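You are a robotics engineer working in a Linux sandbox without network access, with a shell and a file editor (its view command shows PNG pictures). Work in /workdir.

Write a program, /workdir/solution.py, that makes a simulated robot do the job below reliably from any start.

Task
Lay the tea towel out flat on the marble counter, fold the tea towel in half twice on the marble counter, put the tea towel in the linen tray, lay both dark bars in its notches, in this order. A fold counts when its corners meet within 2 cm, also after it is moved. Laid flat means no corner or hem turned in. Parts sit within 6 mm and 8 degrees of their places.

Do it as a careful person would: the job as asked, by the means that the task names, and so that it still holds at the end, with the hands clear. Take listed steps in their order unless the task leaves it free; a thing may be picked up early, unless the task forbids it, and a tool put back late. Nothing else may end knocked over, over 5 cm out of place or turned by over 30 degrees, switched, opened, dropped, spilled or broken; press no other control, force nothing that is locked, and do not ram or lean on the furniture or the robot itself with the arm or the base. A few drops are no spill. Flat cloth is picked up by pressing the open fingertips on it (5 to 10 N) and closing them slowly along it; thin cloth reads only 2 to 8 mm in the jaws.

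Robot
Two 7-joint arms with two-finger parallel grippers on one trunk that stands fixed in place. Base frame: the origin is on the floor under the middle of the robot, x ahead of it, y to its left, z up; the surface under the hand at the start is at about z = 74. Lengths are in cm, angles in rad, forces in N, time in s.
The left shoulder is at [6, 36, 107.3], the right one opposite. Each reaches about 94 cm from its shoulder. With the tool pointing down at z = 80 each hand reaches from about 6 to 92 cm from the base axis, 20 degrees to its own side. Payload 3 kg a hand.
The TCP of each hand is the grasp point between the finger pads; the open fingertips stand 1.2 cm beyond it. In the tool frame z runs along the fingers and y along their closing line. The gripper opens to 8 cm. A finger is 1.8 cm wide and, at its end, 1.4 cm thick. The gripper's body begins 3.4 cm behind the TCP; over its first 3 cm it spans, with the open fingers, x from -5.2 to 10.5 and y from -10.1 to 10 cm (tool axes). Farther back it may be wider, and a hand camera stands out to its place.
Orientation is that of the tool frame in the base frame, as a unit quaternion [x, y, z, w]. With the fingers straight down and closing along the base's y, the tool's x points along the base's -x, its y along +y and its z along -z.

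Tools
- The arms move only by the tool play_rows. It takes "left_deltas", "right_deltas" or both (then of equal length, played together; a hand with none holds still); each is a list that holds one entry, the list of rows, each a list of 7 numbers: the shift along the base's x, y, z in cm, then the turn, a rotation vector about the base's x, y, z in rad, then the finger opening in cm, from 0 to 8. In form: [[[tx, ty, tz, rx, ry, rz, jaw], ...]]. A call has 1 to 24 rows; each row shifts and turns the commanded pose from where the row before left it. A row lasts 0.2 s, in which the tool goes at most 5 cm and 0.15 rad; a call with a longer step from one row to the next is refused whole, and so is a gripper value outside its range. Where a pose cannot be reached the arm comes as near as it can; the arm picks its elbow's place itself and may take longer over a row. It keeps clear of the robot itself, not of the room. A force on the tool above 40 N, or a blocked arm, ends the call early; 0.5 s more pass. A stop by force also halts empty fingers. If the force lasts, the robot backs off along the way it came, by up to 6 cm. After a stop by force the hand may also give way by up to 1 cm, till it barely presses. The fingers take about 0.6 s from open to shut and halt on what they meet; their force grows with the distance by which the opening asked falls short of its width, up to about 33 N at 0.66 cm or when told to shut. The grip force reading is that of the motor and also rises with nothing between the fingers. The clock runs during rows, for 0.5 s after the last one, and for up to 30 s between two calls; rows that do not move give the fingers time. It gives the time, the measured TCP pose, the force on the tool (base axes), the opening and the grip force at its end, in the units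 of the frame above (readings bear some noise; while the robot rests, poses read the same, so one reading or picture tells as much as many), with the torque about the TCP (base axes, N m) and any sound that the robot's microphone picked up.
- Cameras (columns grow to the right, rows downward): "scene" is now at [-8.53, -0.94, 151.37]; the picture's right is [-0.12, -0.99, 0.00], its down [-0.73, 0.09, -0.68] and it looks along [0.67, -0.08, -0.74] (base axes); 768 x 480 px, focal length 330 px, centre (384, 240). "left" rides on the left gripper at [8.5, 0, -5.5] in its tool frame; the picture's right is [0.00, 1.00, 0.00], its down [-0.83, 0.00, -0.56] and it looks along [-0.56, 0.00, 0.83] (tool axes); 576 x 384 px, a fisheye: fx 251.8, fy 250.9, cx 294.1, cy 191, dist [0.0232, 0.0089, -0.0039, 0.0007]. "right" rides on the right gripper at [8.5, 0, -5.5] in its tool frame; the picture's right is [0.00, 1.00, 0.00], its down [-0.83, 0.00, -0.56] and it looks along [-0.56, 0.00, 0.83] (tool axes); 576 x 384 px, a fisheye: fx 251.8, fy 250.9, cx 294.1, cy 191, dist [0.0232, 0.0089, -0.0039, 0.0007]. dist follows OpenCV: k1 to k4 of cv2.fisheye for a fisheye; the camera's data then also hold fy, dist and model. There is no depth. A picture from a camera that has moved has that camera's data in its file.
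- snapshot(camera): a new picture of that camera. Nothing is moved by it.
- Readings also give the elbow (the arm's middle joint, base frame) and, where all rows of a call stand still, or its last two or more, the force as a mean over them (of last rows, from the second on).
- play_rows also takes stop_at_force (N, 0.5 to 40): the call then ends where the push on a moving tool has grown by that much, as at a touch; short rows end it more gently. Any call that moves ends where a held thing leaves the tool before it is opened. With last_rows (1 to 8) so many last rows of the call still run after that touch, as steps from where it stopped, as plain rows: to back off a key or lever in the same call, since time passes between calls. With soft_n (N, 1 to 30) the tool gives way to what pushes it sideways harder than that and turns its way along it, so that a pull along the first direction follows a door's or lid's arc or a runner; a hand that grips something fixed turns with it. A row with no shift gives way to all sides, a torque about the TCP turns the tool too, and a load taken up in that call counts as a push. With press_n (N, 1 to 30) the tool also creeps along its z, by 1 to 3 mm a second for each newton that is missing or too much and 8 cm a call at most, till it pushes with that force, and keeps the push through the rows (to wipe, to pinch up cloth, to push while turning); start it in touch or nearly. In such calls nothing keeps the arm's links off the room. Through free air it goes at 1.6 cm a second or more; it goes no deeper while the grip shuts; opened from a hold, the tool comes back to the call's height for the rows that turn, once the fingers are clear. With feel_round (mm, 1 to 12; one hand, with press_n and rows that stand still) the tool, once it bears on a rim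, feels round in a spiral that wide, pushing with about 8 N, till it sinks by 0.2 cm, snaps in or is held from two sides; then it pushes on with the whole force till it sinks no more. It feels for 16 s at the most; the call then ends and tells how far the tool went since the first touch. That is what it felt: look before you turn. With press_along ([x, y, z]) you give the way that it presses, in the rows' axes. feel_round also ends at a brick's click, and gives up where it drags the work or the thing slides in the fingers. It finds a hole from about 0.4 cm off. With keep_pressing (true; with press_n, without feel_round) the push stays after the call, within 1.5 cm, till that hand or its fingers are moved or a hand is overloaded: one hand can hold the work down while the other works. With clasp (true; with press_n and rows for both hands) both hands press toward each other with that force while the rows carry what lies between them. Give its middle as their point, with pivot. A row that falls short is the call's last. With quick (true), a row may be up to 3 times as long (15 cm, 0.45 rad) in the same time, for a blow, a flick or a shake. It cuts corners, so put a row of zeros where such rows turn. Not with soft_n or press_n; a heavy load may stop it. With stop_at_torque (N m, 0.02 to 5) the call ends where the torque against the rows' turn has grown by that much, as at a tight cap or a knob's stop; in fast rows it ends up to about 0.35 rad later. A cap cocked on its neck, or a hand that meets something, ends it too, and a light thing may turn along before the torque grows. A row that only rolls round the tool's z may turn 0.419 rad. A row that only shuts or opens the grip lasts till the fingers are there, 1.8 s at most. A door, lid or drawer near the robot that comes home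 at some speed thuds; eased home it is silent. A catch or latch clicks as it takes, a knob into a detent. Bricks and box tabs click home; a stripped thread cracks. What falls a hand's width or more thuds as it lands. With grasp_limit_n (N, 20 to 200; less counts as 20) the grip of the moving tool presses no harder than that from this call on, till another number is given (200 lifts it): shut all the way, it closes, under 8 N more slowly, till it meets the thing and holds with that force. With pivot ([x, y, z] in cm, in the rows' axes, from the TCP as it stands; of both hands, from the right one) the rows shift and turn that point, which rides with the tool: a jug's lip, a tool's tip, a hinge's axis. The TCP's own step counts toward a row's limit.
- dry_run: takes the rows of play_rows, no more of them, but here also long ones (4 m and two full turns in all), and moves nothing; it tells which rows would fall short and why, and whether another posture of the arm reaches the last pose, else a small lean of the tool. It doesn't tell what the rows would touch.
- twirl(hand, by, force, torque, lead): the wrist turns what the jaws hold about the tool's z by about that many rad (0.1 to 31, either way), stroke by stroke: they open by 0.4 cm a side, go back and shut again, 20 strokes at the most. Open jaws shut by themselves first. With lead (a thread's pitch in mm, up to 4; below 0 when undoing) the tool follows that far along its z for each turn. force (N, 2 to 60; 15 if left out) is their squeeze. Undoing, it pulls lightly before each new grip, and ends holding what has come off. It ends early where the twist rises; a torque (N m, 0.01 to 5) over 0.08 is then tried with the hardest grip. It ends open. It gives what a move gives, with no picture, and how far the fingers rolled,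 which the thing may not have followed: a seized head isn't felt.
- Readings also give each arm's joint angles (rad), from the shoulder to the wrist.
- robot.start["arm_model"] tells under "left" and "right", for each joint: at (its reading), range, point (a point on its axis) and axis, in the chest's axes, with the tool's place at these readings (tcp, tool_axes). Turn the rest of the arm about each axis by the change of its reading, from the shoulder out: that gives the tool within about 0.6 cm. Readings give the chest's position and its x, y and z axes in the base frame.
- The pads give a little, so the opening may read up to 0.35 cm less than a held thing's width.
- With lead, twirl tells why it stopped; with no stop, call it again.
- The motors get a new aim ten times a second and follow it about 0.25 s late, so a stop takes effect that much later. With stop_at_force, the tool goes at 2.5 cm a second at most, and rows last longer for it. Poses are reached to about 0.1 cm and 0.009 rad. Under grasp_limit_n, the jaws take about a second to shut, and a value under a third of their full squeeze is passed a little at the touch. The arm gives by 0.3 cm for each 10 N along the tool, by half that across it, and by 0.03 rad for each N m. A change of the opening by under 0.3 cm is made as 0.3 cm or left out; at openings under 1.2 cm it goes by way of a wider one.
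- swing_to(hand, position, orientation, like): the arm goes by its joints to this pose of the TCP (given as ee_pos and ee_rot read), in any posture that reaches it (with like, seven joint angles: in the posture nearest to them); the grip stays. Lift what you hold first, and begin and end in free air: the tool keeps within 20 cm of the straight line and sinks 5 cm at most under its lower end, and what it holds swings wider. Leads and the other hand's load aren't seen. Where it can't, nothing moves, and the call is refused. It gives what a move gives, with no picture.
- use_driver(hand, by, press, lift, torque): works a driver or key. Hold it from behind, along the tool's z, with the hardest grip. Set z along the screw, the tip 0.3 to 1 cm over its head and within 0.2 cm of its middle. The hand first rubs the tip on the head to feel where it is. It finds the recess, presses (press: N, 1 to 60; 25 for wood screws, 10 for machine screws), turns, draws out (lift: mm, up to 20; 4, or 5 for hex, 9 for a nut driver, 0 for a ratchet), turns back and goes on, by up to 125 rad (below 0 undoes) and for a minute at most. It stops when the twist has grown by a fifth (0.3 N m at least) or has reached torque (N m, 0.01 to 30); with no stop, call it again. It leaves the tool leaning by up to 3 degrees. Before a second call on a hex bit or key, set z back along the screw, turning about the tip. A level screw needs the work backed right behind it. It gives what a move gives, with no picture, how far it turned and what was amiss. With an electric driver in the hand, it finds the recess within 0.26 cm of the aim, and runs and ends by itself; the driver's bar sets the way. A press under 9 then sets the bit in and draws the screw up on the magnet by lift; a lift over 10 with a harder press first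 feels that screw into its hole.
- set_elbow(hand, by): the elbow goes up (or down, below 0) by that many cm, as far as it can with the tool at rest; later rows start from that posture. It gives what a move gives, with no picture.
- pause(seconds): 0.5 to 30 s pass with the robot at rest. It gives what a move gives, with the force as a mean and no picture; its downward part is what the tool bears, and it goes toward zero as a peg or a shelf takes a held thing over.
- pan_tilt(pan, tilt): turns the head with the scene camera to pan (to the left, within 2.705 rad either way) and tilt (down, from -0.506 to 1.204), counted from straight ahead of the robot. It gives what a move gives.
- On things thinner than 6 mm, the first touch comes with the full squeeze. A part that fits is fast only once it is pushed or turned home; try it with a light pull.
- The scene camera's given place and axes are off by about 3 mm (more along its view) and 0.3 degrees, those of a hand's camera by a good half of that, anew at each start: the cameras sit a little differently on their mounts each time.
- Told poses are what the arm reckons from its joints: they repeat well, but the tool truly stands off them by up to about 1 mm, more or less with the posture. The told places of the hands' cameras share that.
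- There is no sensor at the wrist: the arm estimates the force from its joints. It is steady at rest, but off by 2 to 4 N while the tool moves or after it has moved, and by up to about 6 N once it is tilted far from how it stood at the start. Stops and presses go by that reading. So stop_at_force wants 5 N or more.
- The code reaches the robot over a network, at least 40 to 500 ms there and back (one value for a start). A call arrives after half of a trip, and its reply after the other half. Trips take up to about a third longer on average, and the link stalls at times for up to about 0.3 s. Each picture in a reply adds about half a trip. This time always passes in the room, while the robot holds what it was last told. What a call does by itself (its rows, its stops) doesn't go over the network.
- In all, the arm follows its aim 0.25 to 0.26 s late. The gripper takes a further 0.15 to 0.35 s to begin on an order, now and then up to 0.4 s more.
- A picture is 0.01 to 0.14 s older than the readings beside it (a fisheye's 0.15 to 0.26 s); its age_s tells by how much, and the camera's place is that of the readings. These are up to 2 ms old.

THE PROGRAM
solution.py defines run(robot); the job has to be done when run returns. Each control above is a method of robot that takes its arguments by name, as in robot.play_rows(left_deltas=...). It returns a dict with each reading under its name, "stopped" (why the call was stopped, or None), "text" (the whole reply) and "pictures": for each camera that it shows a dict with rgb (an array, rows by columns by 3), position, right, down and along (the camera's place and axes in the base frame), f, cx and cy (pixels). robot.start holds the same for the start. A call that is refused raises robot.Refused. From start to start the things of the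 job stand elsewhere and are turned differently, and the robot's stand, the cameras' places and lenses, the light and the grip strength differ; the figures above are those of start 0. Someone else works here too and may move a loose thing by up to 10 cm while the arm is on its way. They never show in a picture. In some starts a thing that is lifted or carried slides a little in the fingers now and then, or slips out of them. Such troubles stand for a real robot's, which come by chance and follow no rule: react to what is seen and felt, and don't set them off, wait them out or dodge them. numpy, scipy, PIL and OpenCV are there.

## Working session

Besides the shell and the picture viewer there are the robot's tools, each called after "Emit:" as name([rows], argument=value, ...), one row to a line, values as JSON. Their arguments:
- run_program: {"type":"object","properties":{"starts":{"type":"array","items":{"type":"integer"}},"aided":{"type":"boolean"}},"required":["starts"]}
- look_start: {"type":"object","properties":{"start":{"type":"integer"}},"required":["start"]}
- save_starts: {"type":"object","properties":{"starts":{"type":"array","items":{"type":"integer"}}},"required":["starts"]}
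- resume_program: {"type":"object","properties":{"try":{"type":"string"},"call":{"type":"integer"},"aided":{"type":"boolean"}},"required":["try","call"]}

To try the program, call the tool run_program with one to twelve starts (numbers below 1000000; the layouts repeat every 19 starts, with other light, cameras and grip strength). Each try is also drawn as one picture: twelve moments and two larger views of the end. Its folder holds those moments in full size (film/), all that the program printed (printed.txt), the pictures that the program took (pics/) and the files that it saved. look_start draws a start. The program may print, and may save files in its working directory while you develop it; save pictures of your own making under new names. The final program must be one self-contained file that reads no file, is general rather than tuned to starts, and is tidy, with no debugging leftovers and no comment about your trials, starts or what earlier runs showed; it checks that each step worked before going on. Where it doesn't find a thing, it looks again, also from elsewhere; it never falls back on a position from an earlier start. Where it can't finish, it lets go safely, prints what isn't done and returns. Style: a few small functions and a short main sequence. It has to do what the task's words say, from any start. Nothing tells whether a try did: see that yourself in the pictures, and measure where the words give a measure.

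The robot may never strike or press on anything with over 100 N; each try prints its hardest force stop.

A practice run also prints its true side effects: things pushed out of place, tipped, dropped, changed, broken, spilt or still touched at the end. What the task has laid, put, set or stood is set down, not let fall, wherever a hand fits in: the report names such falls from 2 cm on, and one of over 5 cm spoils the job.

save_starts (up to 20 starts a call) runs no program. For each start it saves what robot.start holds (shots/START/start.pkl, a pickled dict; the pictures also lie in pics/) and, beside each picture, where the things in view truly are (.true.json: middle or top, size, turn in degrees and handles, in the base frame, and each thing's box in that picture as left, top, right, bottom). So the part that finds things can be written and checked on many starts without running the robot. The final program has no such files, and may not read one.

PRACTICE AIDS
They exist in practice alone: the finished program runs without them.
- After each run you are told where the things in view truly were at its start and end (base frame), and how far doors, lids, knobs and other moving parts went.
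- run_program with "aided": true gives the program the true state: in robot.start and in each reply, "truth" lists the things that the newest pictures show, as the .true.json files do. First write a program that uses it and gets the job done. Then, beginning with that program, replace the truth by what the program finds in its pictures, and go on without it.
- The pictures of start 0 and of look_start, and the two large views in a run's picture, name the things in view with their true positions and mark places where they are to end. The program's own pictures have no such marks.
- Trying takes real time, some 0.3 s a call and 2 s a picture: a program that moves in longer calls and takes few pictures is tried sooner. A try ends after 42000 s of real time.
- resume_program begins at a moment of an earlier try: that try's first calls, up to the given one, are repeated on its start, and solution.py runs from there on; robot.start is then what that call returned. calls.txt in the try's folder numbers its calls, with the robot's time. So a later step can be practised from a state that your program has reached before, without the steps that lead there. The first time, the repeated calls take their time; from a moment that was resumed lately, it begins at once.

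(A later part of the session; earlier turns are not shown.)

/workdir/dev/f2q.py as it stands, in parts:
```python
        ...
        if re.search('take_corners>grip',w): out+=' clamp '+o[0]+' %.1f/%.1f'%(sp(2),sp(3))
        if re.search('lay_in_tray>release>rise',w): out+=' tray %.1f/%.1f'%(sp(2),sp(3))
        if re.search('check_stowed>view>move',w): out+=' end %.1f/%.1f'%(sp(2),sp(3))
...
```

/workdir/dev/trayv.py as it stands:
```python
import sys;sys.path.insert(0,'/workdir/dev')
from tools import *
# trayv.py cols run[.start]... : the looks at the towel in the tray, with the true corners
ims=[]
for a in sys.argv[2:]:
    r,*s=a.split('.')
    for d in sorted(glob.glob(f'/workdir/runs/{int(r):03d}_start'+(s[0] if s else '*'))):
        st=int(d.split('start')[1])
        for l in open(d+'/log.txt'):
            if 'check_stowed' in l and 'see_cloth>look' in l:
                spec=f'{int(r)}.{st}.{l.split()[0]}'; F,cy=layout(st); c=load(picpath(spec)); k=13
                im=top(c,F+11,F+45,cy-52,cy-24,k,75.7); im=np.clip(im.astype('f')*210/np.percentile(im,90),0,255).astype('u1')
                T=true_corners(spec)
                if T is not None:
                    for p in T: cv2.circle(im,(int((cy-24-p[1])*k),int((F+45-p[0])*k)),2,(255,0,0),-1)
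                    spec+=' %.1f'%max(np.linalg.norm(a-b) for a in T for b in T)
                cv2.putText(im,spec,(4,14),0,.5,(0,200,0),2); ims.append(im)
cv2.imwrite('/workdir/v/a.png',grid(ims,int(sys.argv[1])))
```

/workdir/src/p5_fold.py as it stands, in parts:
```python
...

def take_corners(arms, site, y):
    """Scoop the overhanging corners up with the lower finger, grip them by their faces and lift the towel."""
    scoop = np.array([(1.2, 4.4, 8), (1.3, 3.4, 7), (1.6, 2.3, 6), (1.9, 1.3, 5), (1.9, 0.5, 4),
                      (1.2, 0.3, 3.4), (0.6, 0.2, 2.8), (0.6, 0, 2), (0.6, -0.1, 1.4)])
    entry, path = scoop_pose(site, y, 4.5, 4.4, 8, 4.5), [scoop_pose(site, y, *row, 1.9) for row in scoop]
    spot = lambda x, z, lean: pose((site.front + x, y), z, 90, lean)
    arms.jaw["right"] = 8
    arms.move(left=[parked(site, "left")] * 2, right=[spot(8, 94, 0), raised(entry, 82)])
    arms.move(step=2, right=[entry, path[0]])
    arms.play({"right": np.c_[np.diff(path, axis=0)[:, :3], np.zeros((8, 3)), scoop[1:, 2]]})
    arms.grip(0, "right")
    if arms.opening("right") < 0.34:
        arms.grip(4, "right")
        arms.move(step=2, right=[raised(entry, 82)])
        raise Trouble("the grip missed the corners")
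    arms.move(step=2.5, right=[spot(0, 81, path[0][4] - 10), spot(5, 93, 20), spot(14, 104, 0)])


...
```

Emit:
run_program(starts=[81,82,83,84,86,87,88,89,90,91,92,93], aided=true)

```text
start 81: the program ran to its end; ended at 230 s after 100 calls; force stops 0; side effects: none; picture: runs/053_start81/film.png
truly, at the start (base frame, cm): tea towel middle [70.7, 23.5, 76.0], its own corners [[55.2, 24.0, 74.1], [67.8, 17.2, 74.1], [82.7, 29.5, 74.1], [75.2, 29.5, 75.4]], 21% lying open; marble counter top [74.9, -9.0, 74.0], turned 90.0 degrees; linen tray top [73.5, -47.0, 74.8], turned -90.0 degrees; dark bar middle [50.3, -46.6, 74.8], turned -90.0 degrees; dark bar middle [55.4, -50.1, 74.8], turned 94.0 degrees; mailer leaflet middle [93.9, 4.0, 88.7], turned -86.0 degrees; wing nut middle [55.0, 47.5, 75.2], turned -120.0 degrees; pusher block middle [74.0, 47.5, 75.8], turned -90.0 degrees; thick washer middle [66.5, 48.5, 74.4], turned -90.0 degrees; linen tray middle [73.5, -47.0, 76.3], turned -90.0 degrees
truly, at the end (base frame, cm): tea towel middle [57.8, 7.7, 74.3], its own corners [[50.4, 29.7, 75.1], [50.2, -14.7, 74.6], [49.6, -14.8, 74.1], [54.9, 25.7, 74.1]], 48% lying open; marble counter top [74.9, -9.0, 74.0], turned 90.0 degrees; linen tray top [73.5, -47.0, 74.8], turned -90.0 degrees; dark bar middle [50.3, -46.6, 74.8], turned -90.0 degrees; dark bar middle [55.4, -50.1, 74.8], turned 94.0 degrees; wing nut middle [55.0, 47.5, 75.2], turned -120.0 degrees; thick washer middle [66.5, 48.5, 74.4], turned -90.0 degrees; pusher block middle [74.0, 47.5, 75.8], turned -90.0 degrees; wing nut middle [59.5, 54.5, 75.2], turned -70.0 degrees; thick washer middle [67.5, 55.0, 74.4], turned -90.0 degrees; follower disc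 middle [78.0, 55.0, 75.8], turned -90.0 degrees; linen tray middle [73.5, -47.0, 76.3], turned -90.0 degrees; mailer leaflet middle [93.9, 4.0, 88.7], turned -86.0 degrees; press bar middle [53.5, 70.0, 74.9], turned -88.0 degrees
truly, parts that move: blue mailer left front ear turns from 90 (shut) to 0 (open) degrees: -0 at the start, -0 to -0 on the way, -0 at the end; blue mailer left outer wall turns from 90 (shut) to 0 (open) degrees: -0 at the start, -0 to -0 on the way, -0 at the end; blue mailer front wall turns from 90 (shut) to 0 (open) degrees: -0 at the start, -0 to -0 on the way, -0 at the end; blue mailer right front ear turns from 90 (shut) to 0 (open) degrees: -0 at the start, -0 to -0 on the way, -0 at the end; blue mailer right outer wall turns from 90 (shut) to 0 (open) degrees: -0 at the start, -0 to -0 on the way, -0 at the end

start 82: the program ran to its end; ended at 223 s after 104 calls; force stops 0; side effects: none; picture: runs/053_start82/film.png
truly, at the start (base frame, cm): tea towel middle [59.9, 17.5, 75.9], its own corners [[44.7, 15.0, 74.1], [59.5, 10.9, 74.2], [68.0, 27.4, 74.1], [58.7, 15.3, 80.3]], 20% lying open; marble counter top [70.0, -14.0, 74.0], turned 90.0 degrees; linen tray top [68.5, -52.0, 74.8], turned -90.0 degrees; dark bar middle [44.4, -49.2, 74.8], turned -87.0 degrees; dark bar middle [49.7, -51.8, 74.8], turned -95.0 degrees; linen tray middle [68.5, -52.0, 76.3], turned -90.0 degrees; mailer leaflet middle [86.4, -7.9, 88.7], turned -98.0 degrees; grounds drawer middle [51.4, -77.8, 76.3], turned -90.0 degrees
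truly, at the end (base frame, cm): tea towel middle [53.0, 7.6, 74.2], its own corners [[47.4, 30.2, 74.2], [44.8, -14.3, 74.4], [45.3, -14.5, 74.1], [47.4, 30.2, 74.1]], 48% lying open; marble counter top [70.0, -14.0, 74.0], turned 90.0 degrees; linen tray top [68.5, -52.0, 74.8], turned -90.0 degrees; dark bar middle [44.4, -49.2, 74.8], turned -87.0 degrees; dark bar middle [49.7, -51.8, 74.8], turned -95.0 degrees; wing nut middle [50.0, 42.5, 75.2], turned -120.0 degrees; thick washer middle [61.5, 43.5, 74.4], turned -90.0 degrees; pusher block middle [69.0, 42.5, 75.8], turned -90.0 degrees; wing nut middle [54.5, 49.5, 75.2], turned -70.0 degrees; thick washer middle [62.5, 50.0, 74.4], turned -90.0 degrees; follower disc middle [73.0, 50.0, 75.8], turned -90.0 degrees; mailer leaflet middle [86.4, -7.9, 88.7], turned -98.0 degrees; press bar middle [48.5, 65.0, 74.9], turned -88.0 degrees; press base middle [65.0, 66.0, 81.6], turned -90.0 degrees; linen tray middle [68.5, -52.0, 76.3], turned -90.0 degrees
truly, parts that move: blue mailer left front ear turns from 90 (shut) to 0 (open) degrees: -0 at the start, -0 to -0 on the way, -0 at the end

start 83: the program ran to its end; ended at 300 s after 148 calls; force stops 0; side effects: none; picture: runs/053_start83/film.png
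truly, at the start (base frame, cm): tea towel middle [57.1, 19.9, 76.0], its own corners [[41.4, 24.2, 74.1], [53.5, 14.0, 74.1], [69.8, 21.6, 74.1], [62.9, 31.0, 74.1]], 24% lying open; marble counter top [60.0, -14.0, 74.0], turned 90.0 degrees; linen tray top [58.5, -52.0, 74.8], turned -90.0 degrees; dark bar middle [34.4, -50.7, 74.8], turned -100.0 degrees; dark bar middle [40.2, -51.5, 74.8], turned -90.0 degrees; linen tray middle [58.5, -52.0, 76.3], turned -90.0 degrees; mailer leaflet middle [78.5, -10.1, 88.7], turned -98.0 degrees; copper hopper middle [55.5, -77.8, 76.3], turned -90.0 degrees; grounds drawer middle [41.4, -77.8, 76.3], turned -90.0 degrees; hopper lid middle [65.5, -73.3, 74.7], turned -90.0 degrees
truly, at the end (base frame, cm): tea towel middle [41.5, 9.5, 74.5], its own corners [[47.2, 26.0, 74.4], [32.8, -14.1, 74.1], [64.3, -3.7, 74.1], [30.5, 11.2, 74.1]], 60% lying open; marble counter top [60.0, -14.0, 74.0], turned 90.0 degrees; linen tray top [58.5, -52.0, 74.8], turned -90.0 degrees; dark bar middle [34.4, -50.7, 74.8], turned -100.0 degrees; dark bar middle [40.2, -51.5, 74.8], turned -90.0 degrees; wing nut middle [40.0, 42.5, 75.2], turned -120.0 degrees; thick washer middle [51.5, 43.5, 74.4], turned -90.0 degrees; wing nut middle [44.5, 49.5, 75.2], turned -70.0 degrees; pusher block middle [59.0, 42.5, 75.8], turned -90.0 degrees; thick washer middle [52.5, 50.0, 74.4], turned -90.0 degrees; follower disc middle [63.0, 50.0, 75.8], turned -90.0 degrees; press bar middle [38.5, 65.0, 74.9], turned -88.0 degrees; mailer leaflet middle [78.5, -10.1, 88.7], turned -98.0 degrees; press base middle [55.0, 66.0, 81.6], turned -90.0 degrees
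truly, parts that move: blue mailer left front ear turns from 90 (shut) to 0 (open) degrees: -0 at the start, -0 to -0 on the way, -0 at the end; blue mailer front wall turns from 90 (shut) to 0 (open) degrees: 0 at the start, 0 to 0 on the way, 0 at the end

start 84: the program ran to its end; ended at 196 s after 79 calls; force stops 0; side effects: none; picture: runs/053_start84/film.png
truly, at the start (base frame, cm): tea towel middle [64.1, 29.7, 76.4], its own corners [[49.0, 34.8, 74.1], [59.4, 24.3, 74.2], [76.2, 32.4, 74.1], [62.6, 24.4, 78.0]], 20% lying open; marble counter top [70.0, -4.0, 74.0], turned 90.0 degrees; linen tray top [68.5, -42.0, 74.8], turned -90.0 degrees; dark bar middle [44.0, -40.4, 74.8], turned -94.0 degrees; dark bar middle [50.0, -38.5, 74.8], turned -91.0 degrees; mailer leaflet middle [83.2, 5.2, 88.7], turned -91.0 degrees; linen tray middle [68.5, -42.0, 76.3], turned -90.0 degrees; grounds drawer middle [51.4, -67.8, 76.3], turned -90.0 degrees
truly, at the end (base frame, cm): tea towel middle [53.1, 16.0, 74.2], its own corners [[46.1, 38.7, 75.3], [44.7, -5.4, 74.3], [44.8, -7.1, 74.2], [45.1, 38.2, 74.1]], 50% lying open; marble counter top [70.0, -4.0, 74.0], turned 90.0 degrees; linen tray top [68.5, -42.0, 74.8], turned -90.0 degrees; dark bar middle [44.0, -40.4, 74.8], turned -94.0 degrees; dark bar middle [50.0, -38.5, 74.8], turned -91.0 degrees; mailer leaflet middle [83.2, 5.2, 88.7], turned -91.0 degrees; linen tray middle [68.5, -42.0, 76.3], turned -90.0 degrees
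truly, parts that move: blue mailer left inner wall turns from 90 (shut) to 0 (open) degrees: -0 at the start, -0 to -0 on the way, -0 at the end; blue mailer left outer wall turns from 90 (shut) to 0 (open) degrees: -0 at the start, -0 to -0 on the way, -0 at the end; blue mailer left front ear turns from 90 (shut) to 0 (open) degrees: -0 at the start, -0 to -0 on the way, -0 at the end; blue mailer front wall turns from 90 (shut) to 0 (open) degrees: 0 at the start, 0 to 0 on the way, 0 at the end

start 86: the program ran to its end; ended at 341 s after 141 calls; force stops 0; side effects: none; picture: runs/053_start86/film.png
truly, at the start (base frame, cm): tea towel middle [63.5, 40.9, 75.9], its own corners [[47.8, 39.8, 74.1], [59.5, 34.5, 74.1], [73.6, 47.8, 74.1], [64.0, 48.0, 74.3]], 23% lying open; marble counter top [74.9, 1.0, 74.0], turned 90.0 degrees; linen tray top [73.5, -37.0, 74.8], turned -90.0 degrees; dark bar middle [47.9, -31.1, 74.8], turned -93.0 degrees; dark bar middle [55.3, -25.4, 74.8], turned 82.0 degrees; mailer leaflet middle [92.6, 14.0, 88.7], turned -85.0 degrees; linen tray middle [73.5, -37.0, 76.3], turned -90.0 degrees; wing nut middle [55.0, 57.5, 75.2], turned -120.0 degrees; pusher block middle [74.0, 57.5, 75.8], turned -90.0 degrees; thick washer middle [66.5, 58.5, 74.4], turned -90.0 degrees
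truly, at the end (base frame, cm): tea towel middle [58.2, 17.9, 74.2], its own corners [[50.7, 40.5, 74.2], [50.0, -4.3, 74.3], [50.3, -4.9, 74.1], [50.6, 40.2, 74.1]], 49% lying open; marble counter top [74.9, 1.0, 74.0], turned 90.0 degrees; linen tray top [73.5, -37.0, 74.8], turned -90.0 degrees; dark bar middle [47.9, -31.1, 74.8], turned -93.0 degrees; dark bar middle [55.3, -25.4, 74.8], turned 82.0 degrees; wing nut middle [55.0, 57.5, 75.2], turned -120.0 degrees; thick washer middle [66.5, 58.5, 74.4], turned -90.0 degrees; pusher block middle [74.0, 57.5, 75.8], turned -90.0 degrees; wing nut middle [59.5, 64.5, 75.2], turned -70.0 degrees; thick washer middle [67.5, 65.0, 74.4], turned -90.0 degrees; follower disc middle [78.0, 65.0, 75.8], turned -90.0 degrees; mailer leaflet middle [92.6, 14.0, 88.7], turned -85.0 degrees; linen tray middle [73.5, -37.0, 76.3], turned -90.0 degrees
truly, parts that move: blue mailer front wall turns from 90 (shut) to 0 (open) degrees: 0 at the start, 0 to 0 on the way, 0 at the end; blue mailer right front ear turns from 90 (shut) to 0 (open) degrees: -0 at the start, -0 to -0 on the way, -0 at the end; blue mailer right outer wall turns from 90 (shut) to 0 (open) degrees: -0 at the start, -0 to -0 on the way, -0 at the end; blue mailer right inner wall turns from 90 (shut) to 0 (open) degrees: -0 at the start, -0 to -0 on the way, -0 at the end

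start 87: the program ran to its end; ended at 341 s after 159 calls; force stops 0; side effects: none; picture: runs/053_start87/film.png
truly, at the start (base frame, cm): tea towel middle [64.5, 23.9, 76.0], its own corners [[48.5, 22.6, 74.1], [63.2, 17.3, 74.1], [74.0, 31.6, 74.1], [65.2, 24.5, 80.3]], 22% lying open; marble counter top [70.0, -14.0, 74.0], turned 90.0 degrees; linen tray top [68.5, -52.0, 74.8], turned -90.0 degrees; dark bar middle [44.5, -38.0, 74.8], turned 82.0 degrees; dark bar middle [49.6, -50.7, 74.8], turned -90.0 degrees; linen tray middle [68.5, -52.0, 76.3], turned -90.0 degrees
truly, at the end (base frame, cm): tea towel middle [59.7, 8.2, 74.1], its own corners [[77.4, 30.3, 74.6], [77.2, -14.1, 74.1], [41.9, -14.1, 74.8], [42.2, 31.1, 74.1]], 100% lying open; marble counter top [70.0, -14.0, 74.0], turned 90.0 degrees; linen tray top [68.5, -52.0, 74.8], turned -90.0 degrees; dark bar middle [44.5, -38.0, 74.8], turned 82.0 degrees; dark bar middle [49.6, -50.7, 74.8], turned -90.0 degrees; pusher block middle [69.0, 42.5, 75.8], turned -90.0 degrees; thick washer middle [61.5, 43.5, 74.4], turned -90.0 degrees; mailer leaflet middle [93.7, -24.3, 88.7], turned -90.0 degrees; follower disc middle [73.0, 50.0, 75.8], turned -90.0 degrees; thick washer middle [62.5, 50.0, 74.4], turned -90.0 degrees; wing nut middle [50.0, 42.5, 75.2], turned -120.0 degrees; wing nut middle [54.5, 49.5, 75.2], turned -70.0 degrees
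truly, parts that move: blue mailer left front ear turns from 90 (shut) to 0 (open) degrees: -0 at the start, -0 to -0 on the way, -0 at the end; blue mailer front wall turns from 90 (shut) to 0 (open) degrees: 0 at the start, 0 to 0 on the way, 0 at the end; blue mailer right front ear turns from 90 (shut) to 0 (open) degrees: -0 at the start, -0 to -0 on the way, -0 at the end; blue mailer right outer wall turns from 90 (shut) to 0 (open) degrees: -0 at the start, -0 to -0 on the way, -0 at the end

start 88: the program ran to its end; ended at 209 s after 79 calls; force stops 0; side effects: none; picture: runs/053_start88/film.png
truly, at the start (base frame, cm): tea towel middle [59.9, 36.0, 76.1], its own corners [[44.1, 34.7, 74.1], [58.9, 29.5, 74.1], [69.5, 43.6, 74.1], [64.8, 41.6, 75.9]], 23% lying open; marble counter top [69.9, 1.0, 74.0], turned 90.0 degrees; linen tray top [68.5, -37.0, 74.8], turned -90.0 degrees; dark bar middle [44.8, -37.5, 74.8], turned -93.0 degrees; dark bar middle [51.1, -37.2, 74.8], turned -95.0 degrees; linen tray middle [68.5, -37.0, 76.3], turned -90.0 degrees; grounds drawer middle [51.4, -62.8, 76.3], turned -90.0 degrees; mailer leaflet middle [89.1, 0.4, 88.7], turned -80.0 degrees; copper hopper middle [65.5, -62.8, 76.3], turned -90.0 degrees; pusher block middle [69.0, 57.5, 75.8], turned -90.0 degrees; hopper lid middle [75.5, -58.3, 74.7], turned -90.0 degrees; thick washer middle [61.5, 58.5, 74.4], turned -90.0 degrees; wing nut middle [50.0, 57.5, 75.2], turned -120.0 degrees
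truly, at the end (base frame, cm): tea towel middle [53.3, 18.1, 74.3], its own corners [[46.0, 41.0, 74.7], [46.3, -3.5, 74.3], [46.0, -4.9, 74.1], [45.5, 40.2, 74.1]], 49% lying open; marble counter top [69.9, 1.0, 74.0], turned 90.0 degrees; linen tray top [68.5, -37.0, 74.8], turned -90.0 degrees; dark bar middle [44.8, -37.5, 74.8], turned -93.0 degrees; dark bar middle [51.1, -37.2, 74.8], turned -95.0 degrees; linen tray middle [68.5, -37.0, 76.3], turned -90.0 degrees; mailer leaflet middle [89.1, 0.4, 88.7], turned -80.0 degrees
truly, parts that move: blue mailer front wall turns from 90 (shut) to 0 (open) degrees: 0 at the start, 0 to 0 on the way, 0 at the end; blue mailer right front ear turns from 90 (shut) to 0 (open) degrees: -0 at the start, -0 to -0 on the way, -0 at the end

start 89: the program ran to its end; ended at 233 s after 102 calls; force stops 0; side effects: none; picture: runs/053_start89/film.png
truly, at the start (base frame, cm): tea towel middle [67.9, 36.0, 76.0], its own corners [[52.7, 33.6, 74.1], [67.1, 29.3, 74.1], [78.0, 43.3, 74.1], [72.1, 41.9, 76.0]], 21% lying open; marble counter top [79.9, 1.0, 74.0], turned 90.0 degrees; linen tray top [78.5, -37.0, 74.8], turned -90.0 degrees; dark bar middle [55.4, -30.2, 74.8], turned -90.0 degrees; dark bar middle [60.0, -37.9, 74.8], turned -91.0 degrees; linen tray middle [78.5, -37.0, 76.3], turned -90.0 degrees; wing nut middle [60.0, 57.5, 75.2], turned -120.0 degrees
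truly, at the end (base frame, cm): tea towel middle [63.6, 18.2, 74.3], its own corners [[55.7, 40.5, 74.4], [55.8, -4.3, 74.5], [55.5, -4.8, 74.4], [56.0, 40.4, 74.1]], 48% lying open; marble counter top [79.9, 1.0, 74.0], turned 90.0 degrees; linen tray top [78.5, -37.0, 74.8], turned -90.0 degrees; dark bar middle [55.4, -30.2, 74.8], turned -90.0 degrees; dark bar middle [60.0, -37.9, 74.8], turned -91.0 degrees; wing nut middle [60.0, 57.5, 75.2], turned -120.0 degrees; thick washer middle [71.5, 58.5, 74.4], turned -90.0 degrees; pusher block middle [79.0, 57.5, 75.8], turned -90.0 degrees; wing nut middle [64.5, 64.5, 75.2], turned -70.0 degrees; thick washer middle [72.5, 65.0, 74.4], turned -90.0 degrees; mailer leaflet middle [98.8, 4.7, 88.7], turned -95.0 degrees; follower disc middle [83.0, 65.0, 75.8], turned -90.0 degrees; linen tray middle [78.5, -37.0, 76.3], turned -90.0 degrees
truly, parts that move: blue mailer left front ear turns from 90 (shut) to 0 (open) degrees: -0 at the start, -0 to -0 on the way, -0 at the end; blue mailer front wall turns from 90 (shut) to 0 (open) degrees: 0 at the start, 0 to 0 on the way, 0 at the end

start 90: the program ran to its end; ended at 342 s after 153 calls; force stops 0; side effects: none; picture: runs/053_start90/film.png
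truly, at the start (base frame, cm): tea towel middle [61.7, 40.0, 75.9], its own corners [[45.5, 37.3, 74.1], [60.0, 33.6, 74.1], [71.1, 49.2, 74.1], [65.2, 47.1, 75.0]], 23% lying open; marble counter top [74.9, 6.0, 74.0], turned 90.0 degrees; linen tray top [73.5, -32.0, 74.8], turned -90.0 degrees; dark bar middle [50.5, -26.4, 74.8], turned -93.0 degrees; dark bar middle [54.5, -30.7, 74.8], turned -90.0 degrees; linen tray middle [73.5, -32.0, 76.3], turned -90.0 degrees; mailer leaflet middle [89.5, 16.8, 88.7], turned -84.0 degrees; grounds drawer middle [56.4, -57.8, 76.3], turned -90.0 degrees; copper hopper middle [70.5, -57.8, 76.3], turned -90.0 degrees; wing nut middle [55.0, 62.5, 75.2], turned -120.0 degrees; hopper lid middle [80.5, -53.3, 74.7], turned -90.0 degrees; thick washer middle [66.5, 63.5, 74.4], turned -90.0 degrees; pusher block middle [74.0, 62.5, 75.8], turned -90.0 degrees
truly, at the end (base frame, cm): tea towel middle [64.0, 21.1, 74.1], its own corners [[80.6, 43.6, 75.6], [81.4, -0.5, 74.1], [46.8, -1.8, 74.1], [45.8, 43.3, 74.1]], 99% lying open; marble counter top [74.9, 6.0, 74.0], turned 90.0 degrees; dark bar middle [50.5, -26.4, 74.8], turned -93.0 degrees; dark bar middle [54.5, -30.7, 74.8], turned -90.0 degrees; mailer leaflet middle [89.5, 16.8, 88.7], turned -84.0 degrees; pusher block middle [74.0, 62.5, 75.8], turned -90.0 degrees; thick washer middle [66.5, 63.5, 74.4], turned -90.0 degrees; wing nut middle [55.0, 62.5, 75.2], turned -120.0 degrees; follower disc middle [78.0, 70.0, 75.8], turned -90.0 degrees; linen tray middle [73.5, -32.0, 76.3], turned -90.0 degrees
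truly, parts that move: blue mailer left inner wall turns from 90 (shut) to 0 (open) degrees: -0 at the start, -0 to -0 on the way, -0 at the end; blue mailer left wall top turns from 90 (shut) to 0 (open) degrees: -0 at the start, -0 to -0 on the way, -0 at the end; blue mailer left outer wall turns from 90 (shut) to 0 (open) degrees: -0 at the start, -0 to -0 on the way, -0 at the end; blue mailer left front ear turns from 90 (shut) to 0 (open) degrees: -0 at the start, -0 to -0 on the way, -0 at the end; blue mailer front wall turns from 90 (shut) to 0 (open) degrees: 0 at the start, 0 to 0 on the way, 0 at the end

start 91: the program ran to its end; ended at 213 s after 80 calls; force stops 0; side effects: none; picture: runs/053_start91/film.png
truly, at the start (base frame, cm): tea towel middle [73.4, 42.6, 76.2], its own corners [[57.6, 40.1, 74.1], [70.2, 36.0, 74.1], [83.6, 50.1, 74.1], [77.6, 47.2, 78.1]], 21% lying open; marble counter top [79.9, 6.0, 74.0], turned 90.0 degrees; linen tray top [78.5, -32.0, 74.8], turned -90.0 degrees; dark bar middle [55.4, -19.7, 74.8], turned -96.0 degrees; dark bar middle [61.2, -32.0, 74.8], turned -91.0 degrees; linen tray middle [78.5, -32.0, 76.3], turned -90.0 degrees
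truly, at the end (base frame, cm): tea towel middle [63.5, 20.9, 74.2], its own corners [[56.8, 43.7, 74.3], [56.1, -1.2, 74.5], [56.3, -2.2, 74.1], [54.8, 42.8, 74.1]], 50% lying open; marble counter top [79.9, 6.0, 74.0], turned 90.0 degrees; linen tray top [78.5, -32.0, 74.8], turned -90.0 degrees; dark bar middle [55.4, -19.7, 74.8], turned -96.0 degrees; dark bar middle [61.2, -32.0, 74.8], turned -91.0 degrees; linen tray middle [78.5, -32.0, 76.3], turned -90.0 degrees; mailer leaflet middle [96.9, 2.9, 88.7], turned -102.0 degrees; grounds drawer middle [61.4, -57.8, 76.3], turned -90.0 degrees
truly, parts that move: blue mailer left inner wall turns from 90 (shut) to 0 (open) degrees: -0 at the start, -0 to -0 on the way, -0 at the end; blue mailer left wall top turns from 90 (shut) to 0 (open) degrees: -0 at the start, -0 to -0 on the way, -0 at the end; blue mailer left outer wall turns from 90 (shut) to 0 (open) degrees: -0 at the start, -0 to -0 on the way, -0 at the end; blue mailer left front ear turns from 90 (shut) to 0 (open) degrees: -0 at the start, -0 to -0 on the way, -0 at the end; blue mailer front wall turns from 90 (shut) to 0 (open) degrees: 0 at the start, 0 to 0 on the way, 0 at the end; blue mailer right front ear turns from 90 (shut) to 0 (open) degrees: -0 at the start, -0 to -0 on the way, -0 at the end

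start 92: the program ran to its end; ended at 175 s after 79 calls; force stops 0; side effects: none; picture: runs/053_start92/film.png
truly, at the start (base frame, cm): tea towel middle [75.2, 31.8, 76.0], its own corners [[59.0, 34.9, 74.1], [70.8, 25.8, 74.1], [86.5, 35.0, 74.1], [82.3, 37.4, 74.1]], 23% lying open; marble counter top [75.0, -4.0, 74.0], turned 90.0 degrees; linen tray top [73.5, -42.0, 74.8], turned -90.0 degrees; dark bar middle [48.3, -41.6, 74.8], turned -94.0 degrees; dark bar middle [54.2, -33.8, 74.8], turned -98.0 degrees; linen tray middle [73.5, -42.0, 76.3], turned -90.0 degrees; wing nut middle [55.0, 52.5, 75.2], turned -120.0 degrees; grounds drawer middle [56.4, -67.8, 76.3], turned -90.0 degrees
truly, at the end (base frame, cm): tea towel middle [58.7, 12.6, 74.3], its own corners [[51.8, 35.4, 74.4], [52.2, -8.8, 74.3], [51.6, -10.6, 74.1], [50.1, 34.4, 74.1]], 49% lying open; marble counter top [75.0, -4.0, 74.0], turned 90.0 degrees; linen tray top [73.5, -42.0, 74.8], turned -90.0 degrees; dark bar middle [48.3, -41.6, 74.8], turned -94.0 degrees; dark bar middle [54.2, -33.8, 74.8], turned -98.0 degrees; linen tray middle [73.5, -42.0, 76.3], turned -90.0 degrees; mailer leaflet middle [89.1, -5.5, 88.7], turned -107.0 degrees
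truly, parts that move: blue mailer left inner wall turns from 90 (shut) to 0 (open) degrees: -0 at the start, -0 to -0 on the way, -0 at the end; blue mailer left front ear turns from 90 (shut) to 0 (open) degrees: -0 at the start, -0 to -0 on the way, -0 at the end; blue mailer left outer wall turns from 90 (shut) to 0 (open) degrees: -0 at the start, -0 to -0 on the way, -0 at the end; blue mailer front wall turns from 90 (shut) to 0 (open) degrees: -0 at the start, -0 to -0 on the way, -0 at the end

start 93: the program ran to its end; ended at 208 s after 79 calls; force stops 0; side effects: none; picture: runs/053_start93/film.png
truly, at the start (base frame, cm): tea towel middle [60.0, 28.2, 76.1], its own corners [[44.4, 31.5, 74.1], [56.0, 22.7, 74.1], [70.5, 32.5, 74.1], [65.5, 33.4, 78.6]], 22% lying open; marble counter top [70.0, -4.0, 74.0], turned 90.0 degrees; linen tray top [68.5, -42.0, 74.8], turned -90.0 degrees; dark bar middle [45.0, -40.8, 74.8], turned -95.0 degrees; dark bar middle [50.9, -41.0, 74.8], turned 92.0 degrees; mailer leaflet middle [86.6, 6.6, 88.7], turned -77.0 degrees; linen tray middle [68.5, -42.0, 76.3], turned -90.0 degrees
truly, at the end (base frame, cm): tea towel middle [53.5, 12.5, 74.2], its own corners [[45.6, 34.9, 74.1], [45.5, -9.7, 74.8], [45.6, -10.2, 74.1], [47.9, 33.8, 74.1]], 49% lying open; marble counter top [70.0, -4.0, 74.0], turned 90.0 degrees; linen tray top [68.5, -42.0, 74.8], turned -90.0 degrees; dark bar middle [45.0, -40.8, 74.8], turned -95.0 degrees; dark bar middle [50.9, -41.0, 74.8], turned 92.0 degrees; linen tray middle [68.5, -42.0, 76.3], turned -90.0 degrees; mailer leaflet middle [86.6, 6.6, 88.7], turned -77.0 degrees
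truly, parts that move: blue mailer left inner wall turns from 90 (shut) to 0 (open) degrees: -0 at the start, -0 to -0 on the way, -0 at the end; blue mailer left outer wall turns from 90 (shut) to 0 (open) degrees: -0 at the start, -0 to -0 on the way, -0 at the end; blue mailer left front ear turns from 90 (shut) to 0 (open) degrees: -0 at the start, -0 to -0 on the way, -0 at the end; blue mailer front wall turns from 90 (shut) to 0 (open) degrees: 0 at the start, 0 to 0 on the way, 0 at the end
```

```bash
cd /workdir; for d in runs/053_*; do mkdir -p keep/$(basename $d); cp -r $d/pics keep/$(basename $d)/; done; grep -H "   V " runs/053_start*/log.txt | sed 's/runs.053_start//; s/.log.txt: *V//' | sort -k3,3 -k2,2 -k4,4 | cut -c1-100; python dev/tips.py 53 | cut -c1-240; python dev/story.py 53 30 83 | cut -c1-600
```

```text
81 G low n0 r out 1.0 o 0.43 0.29 z [6.7,7.0] puck [1.2,0.9] d 2.6
84 G low n0 r out 1.3 o 0.62 0.18 z [0.2,7.5] puck [0.3,0.5] d 2.7
93 G low n0 r out 0.4 o 0.7 0.64 z [5.5,6.3] puck [0.9,1.0] d 2.6
86 G low n1 r out 0.7 o 0.44 0.26 z [9.4,10.7] puck [0.4,0.9] d 2.7
89 G low n1 r out 0.2 o 0.26 0.24 z [7.7,7.5] puck [0.1,0.1] d 2.6
82 G low n2 r out 0.5 o 0.3 0.3 z [8.5,8.6] puck [1.2,0.9] d 2.7
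82 H low n0 r out 0.7 o 0.89 0.55 z [7.5,11.2] puck [1.0,1.4] d 4.2
88 H low n0 r out 1.2 o 0.4 0.4 z [8.6,8.6] puck [1.7,1.5] d 4.1
91 H low n0 r out 0.8 o 1.1 1.1 z [6.8,6.6] puck [2.3,1.5] d 4.0
81 H low n1 r out 0.9 o 0.36 0.32 z [8.0,8.7] puck [2.0,2.1] d 4.2
86 H low n2 r out 0.7 o 0.48 0.48 z [5.1,7.9] puck [2.6,1.1] d 4.2
89 H low n2 r out 0.7 o 0.73 0.26 z [7.9,8.2] puck [1.2,1.1] d 4.2
86 I low n0 r out 0.6 o 0.26 0.26 z [5.5,6.2] puck [1.2,0.8] d 2.0
89 I low n0 r out 0.7 o 0.6 0.25 z [4.0,4.9] puck [0.6,1.0] d 1.8
92 I low n0 r out 1.2 o 0.42 0.39 z [8.0,8.0] puck [3.1,2.1] d 2.0
82 I low n1 r out 0.5 o 0.51 0.25 z [4.7,5.5] puck [0.9,0.9] d 2.0
81 I low n2 r out 1.1 o 0.32 0.29 z [8.2,8.4] puck [0.7,0.6] d 1.9
81 G top n0 l out -0.6 o 0.47 0.29 z [1.6,9.0] puck [2.0,1.0] d 2.8
84 G top n0 l out -0.5 o 0.7 0.24 z [0.1,8.6] puck [1.4,1.2] d 2.6
93 G top n0 l out -0.7 o 0.34 0.31 z [4.9,9.0] puck [1.3,2.3] d 2.6
86 G top n1 l out -0.3 o 0.32 0.32 z [7.6,7.6] puck [1.3,1.5] d 2.7
89 G top n1 l out -0.3 o 0.46 0.28 z [5.7,6.1] puck [1.4,1.4] d 2.6
82 G top n2 l out -0.2 o 0.46 0.44 z [6.1,8.3] puck [2.1,2.3] d 2.6
82 H top n0 l out -0.6 o 0.74 0.34 z [6.6,8.3] puck [1.7,2.0] d 4.1
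88 H top n0 l out -0.8 o 0.37 0.37 z [7.4,8.7] puck [1.5,2.2] d 3.9
91 H top n0 l out -0.8 o 0.31 0.31 z [0.1,7.9] puck [0.6,2.6] d 4.2
81 H top n1 l out -3.7 o 0.32 0.32 z [5.2,10.0] puck [0.2,1.5] d 4.1
86 H top n2 l out -0.1 o 0.53 0.41 z [7.4,7.4] puck [1.6,1.4] d 4.1
89 H top n2 l out -0.4 o 0.55 0.29 z [4.5,5.8] puck [2.3,2.5] d 4.1
86 I top n0 l out -0.4 o 0.53 0.42 z [8.1,8.6] puck [1.2,1.9] d 1.8
89 I top n0 l out -0.9 o 0.46 0.4 z [5.5,8.4] puck [1.1,1.0] d 1.9
92 I top n0 l out -0.9 o 0.56 0.22 z [0.1,7.1] puck [0.7,1.5] d 1.9
82 I top n1 l out -0.7 o 0.67 0.34 z [6.6,10.0] puck [2.4,1.5] d 1.9
81 I top n2 l out -3.2 o 0.58 0.58 z [4.6,8.1] puck [0.1,0.4] d 1.8
053.81  tail(c2 o0.11 [-2.6,-3.1,-1.1]) LAY U0.69
053.82  tail(c2 o0.89 [-2.3,-0.8,-1.2]) LAY U0.89
053.83  tail(c2 o0.41 [-1.0,0.2,-1.9]) LAY
053.84  tail(c2 o0.28 [-2.3,-3.4,-1.3]) LAY U0.74
053.86  tail(c2 o0.39 [-2.4,-2.3,0.2]) LAY U5.32[FL4.5] SM U4.31[FL3.7] LAY U0.78
053.87  tail(c2 o0.26 [-2.6,-0.4,0.4]) tail(c2 o0.26 [-9.9,-2.5,-1.0]) tail(c2 o0.26 [10.5,-2.7,-1.3]) tail(c1 o0.26 [-2.7,1.4,-1.4]) LAY U1.44[FR0.7] SM
053.88  tail(c2 o0.22 [-2.9,-1.2,0.6]) LAY U0.87
053.89  tail(c2 o0.23 [2.5,-0.9,-1.0]) LAY U0.48
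053.90  tail(c2 o0.78 [-2.7,-1.6,-1.5]) tail(c2 o0.55 [1.5,-0.2,-1.4]) tail(c1 o0.25 [-2.0,-0.1,-1.3]) LAY U2.13[FR0.7] SM U1.45 SM
053.91  tail(c2 o0.66 [-2.7,0.3,-0.9]) LAY U0.79
053.92  tail(c2 o0.69 [2.1,-1.3,-1.3]) LAY U0.96
053.93  tail(c2 o0.49 [-2.6,-0.6,-1.2]) LAY U0.92
s83 [300] 19:Lc0(2,0.0) 23:Lc0(3,0.0) 27:Lc0(5,0.0) {pinch caught no cloth} 40:Lc0(2,0.0) 44:Lc0(4,0.0) 48:Lc0(4,0.0) {pinch caught no cloth} 61:Lc0(2,0.0) 65:Lc0(4,0.0) 69:Lc0(5,0.0) {pinch caught no cloth} 82:Lc0(3,0.0) 86:Lc0(4,0.0) 90:Lc0(5,0.0) {pinch caught no cloth} 103:Lc0(2,0.0) 107:Lc0(4,0.0) 111:Lc0(5,0.17) ~ ~ !125: the held thing left t 126tail:Rc2(1,0.41) △ 140:Rc1(2,0.26) LAY {towel is not laid flat}
```

```bash
cd /workdir; sed -n 1,200p runs/053_start83/log.txt | grep -vE "^   (corners|in_order)" | awk '$1>=16 && $1<=27 || /^      T/' | head -22 | sed 's/spread>spread_by_corner><genexpr>>//' | cut -c1-130; for a in "052_start79" "047_start42" "046_start31" "047_start39" "052_start74" "052_start73"; do echo == $a; awk '/take_corners>grip|lay_in_tray>feel|lay_in_tray>release|take_corners R|take_corners>move R/{print $3,$4,$6; f=1; next} /^      T/{if(f)print "    ",$2; f=0} /^[0-9]/{f=0}' runs/$a/log.txt | sed 's/lay_in_tray>//' | paste -sd' ' | sed 's/ take_corners/\ntake/g; s/ feel/\nfeel/; s/ release/\nrel/g' | grep -v "take>move" | head -5; done
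```

```text
      T [[41.4,24.2,74.1],[53.5,14.0,74.1],[69.8,21.6,74.1],[62.9,31.0,74.1]] 0.24 80.8
16 [22] pinch>touch_down>move L[42.4,22.7,80.5] F[-1,0,3] o4.79
17 [25] pinch>touch_down>feel L[42.5,22.8,76.2] F[0,-1,0] o4.79
18 [27] pinch>press L[44.1,23.2,75.4] F[-2,-1,5] o1.38
      T [[42.0,24.2,74.1],[53.5,14.0,74.1],[69.8,21.6,74.1],[63.0,31.0,74.1]] 0.24 80.8
19 [29] pinch>grip L[44.1,23.2,75.4] F[-2,-1,6] o0.0
      T [[42.1,24.1,74.1],[53.5,14.0,74.1],[69.8,21.6,74.1],[63.0,31.0,74.1]] 0.24 80.8
20 [30] pinch>touch_down>move L[42.8,22.9,80.3] F[0,-2,-1] o5.71
      T [[41.3,23.9,74.1],[53.5,14.0,74.1],[69.8,21.6,74.1],[63.0,31.1,74.1]] 0.25 80.8
21 [32] pinch>touch_down>feel L[42.8,22.9,76.2] F[0,-1,2] o5.71
22 [35] pinch>press L[44.9,23.5,75.4] F[-1,-1,4] o1.21
      T [[41.9,24.2,74.1],[53.5,14.0,74.1],[69.8,21.6,74.1],[63.1,31.1,74.1]] 0.25 80.8
23 [37] pinch>grip L[44.9,23.5,75.4] F[1,-1,3] o0.0
      T [[42.1,24.2,74.1],[53.5,14.0,74.1],[69.8,21.6,74.1],[63.1,31.1,74.1]] 0.24 80.8
24 [38] pinch>touch_down>move L[43.1,23.0,80.4] F[0,0,1] o6.6
      T [[41.7,24.2,74.1],[53.5,14.0,74.1],[69.8,21.6,74.1],[63.1,31.1,74.1]] 0.25 80.8
25 [40] pinch>touch_down>feel L[43.3,23.1,76.3] F[0,-1,4] o6.6
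      T [[41.5,24.1,74.1],[53.5,14.0,74.1],[69.8,21.6,74.1],[63.1,31.1,74.1]] 0.25 80.7
26 [44] pinch>press L[45.8,23.7,75.6] F[-2,-2,5] o1.26
      T [[41.3,23.6,74.1],[53.5,14.0,74.1],[69.8,21.6,74.1],[63.0,31.2,74.1]] 0.25 80.7
27 [45] pinch>grip L[45.9,23.8,75.6] F[0,-1,6] o0.0
      T [[40.7,23.1,74.1],[53.5,14.0,74.1],[69.8,21.6,74.1],[62.7,31.2,74.1]] 0.26 80.6
== 052_start79
take_corners>move R[39.7,-1.2,73.7] o8.01
take R[38.9,-1.0,75.3] o1.43      [[36.4,-0.5,75.8],[36.9,-0.6,75.8],[37.4,0.0,76.6],[37.2,-0.7,75.3]]
take>grip R[38.9,-1.0,75.3] o0.42      [[36.5,-0.5,76.3],[36.9,-0.5,76.2],[37.2,0.1,76.2],[37.4,-0.7,75.7]]
feel R[60.1,-53.7,79.5] o0.42      [[59.1,-53.8,81.7],[59.3,-53.6,81.4],[59.0,-53.1,81.3],[59.3,-53.9,80.9]]
rel>grip R[60.1,-53.7,79.4] o4.01      [[57.7,-53.8,79.9],[57.9,-53.4,79.3],[58.1,-52.7,79.2],[58.0,-54.1,79.4]]
== 047_start42
take_corners>move R[39.6,4.1,73.7] o7.99
take R[38.7,4.0,75.3] o1.4      [[37.2,3.1,76.4],[37.1,3.9,75.6],[36.3,4.6,76.2],[36.1,3.7,75.9]]
take>grip R[38.7,4.0,75.4] o0.43      [[37.2,3.0,76.4],[37.2,3.8,75.9],[36.5,4.5,76.6],[36.2,3.6,76.6]]
feel R[59.4,-35.7,79.4] o0.43      [[58.6,-36.2,81.2],[58.8,-35.3,81.0],[59.2,-34.7,81.9],[58.4,-35.4,82.1]]
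rel>grip R[59.4,-35.7,79.4] o4.03      [[58.2,-35.7,79.5],[58.3,-34.1,79.4],[58.7,-33.3,80.2],[57.9,-34.5,80.1]]
== 046_start31
take_corners>move R[39.8,8.2,73.7] o7.97      [[36.6,9.3,72.7],[36.3,9.4,74.2],[36.7,10.0,75.1],[37.7,9.4,72.7]]
take R[39.0,8.2,75.3] o1.37      [[36.7,9.2,76.2],[36.9,9.3,76.9],[37.3,10.1,76.9],[37.6,9.4,75.4]]
take>grip R[39.0,8.2,75.3] o0.43      [[36.7,9.3,76.3],[36.6,9.2,76.6],[37.4,9.9,77.1],[37.7,9.5,75.7]]
feel R[59.6,-44.0,79.4] o0.43      [[58.4,-43.9,81.8],[58.6,-43.8,81.8],[59.2,-42.8,81.8],[58.5,-43.4,80.6]]
rel>grip R[59.7,-44.0,79.4] o4.03      [[57.5,-44.2,80.1],[58.4,-44.3,80.4],[60.6,-41.8,81.7],[57.4,-44.0,79.2]]
== 047_start39
take_corners>move R[35.6,9.3,73.7] o8.0      [[31.2,10.0,72.5],[31.2,9.6,73.2],[31.4,9.8,73.8],[32.9,10.0,71.6]]
take R[34.1,9.3,75.4] o1.38      [[31.3,10.0,76.5],[31.4,9.5,76.6],[31.8,9.6,76.9],[34.2,10.0,74.7]]
take>grip R[34.2,9.4,75.5] o0.48      [[31.7,10.0,77.2],[31.7,9.6,77.2],[32.5,9.5,77.8],[34.5,10.1,75.1]]
feel R[54.8,-43.6,79.4] o0.45      [[53.4,-43.8,82.1],[53.7,-44.1,82.1],[54.5,-43.5,82.2],[54.4,-43.1,79.0]]
rel>grip R[54.8,-43.6,79.4] o3.96      [[52.5,-44.4,80.2],[52.8,-44.6,80.2],[53.4,-44.5,80.4],[53.3,-43.6,77.2]]
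== 052_start74
take_corners>move R[39.7,4.9,73.8] o8.0      [[36.7,5.0,73.2],[36.6,5.0,74.6],[37.1,4.8,75.8],[37.7,4.9,73.4]]
take R[38.9,5.0,75.3] o1.44      [[36.8,4.9,75.8],[37.1,4.9,76.2],[37.9,4.8,77.1],[37.8,4.9,75.2]]
take>grip R[38.9,5.0,75.3] o0.45      [[37.0,4.9,76.2],[37.0,4.9,76.3],[37.1,5.0,76.3],[38.0,4.9,75.6]]
feel R[60.0,-48.7,79.5] o0.45      [[59.3,-49.2,81.5],[59.5,-49.1,81.4],[59.4,-49.0,81.5],[59.6,-49.1,80.5]]
rel>grip R[60.0,-48.7,79.5] o4.03      [[58.4,-48.8,79.3],[58.7,-48.8,79.3],[59.3,-48.3,79.3],[58.4,-49.0,78.3]]
== 052_start73
take_corners>move R[44.7,3.9,73.7] o7.99
take R[43.9,3.9,75.3] o1.37      [[41.7,4.6,76.0],[42.2,4.7,76.4],[42.5,5.1,76.2],[42.5,4.4,75.4]]
take>grip R[43.9,3.9,75.2] o0.46      [[41.8,4.6,76.1],[42.1,4.7,76.1],[42.5,5.1,76.0],[42.7,4.4,75.6]]
feel R[65.2,-49.0,79.4] o0.46      [[64.1,-49.0,81.5],[64.2,-48.8,81.3],[64.1,-48.3,81.0],[64.4,-49.1,80.6]]
rel>grip R[65.2,-49.1,79.4] o4.06      [[63.0,-48.9,79.6],[63.2,-48.7,79.3],[63.2,-48.5,79.1],[63.2,-49.2,78.7]]
```

```bash
cd /workdir; python dev/trayv.py 4 52.71 52.73 52.74 52.76 52.77 52.78 52.79 47.42 46.31 47.39 47.51 47.56
```

```text
(no output)
```

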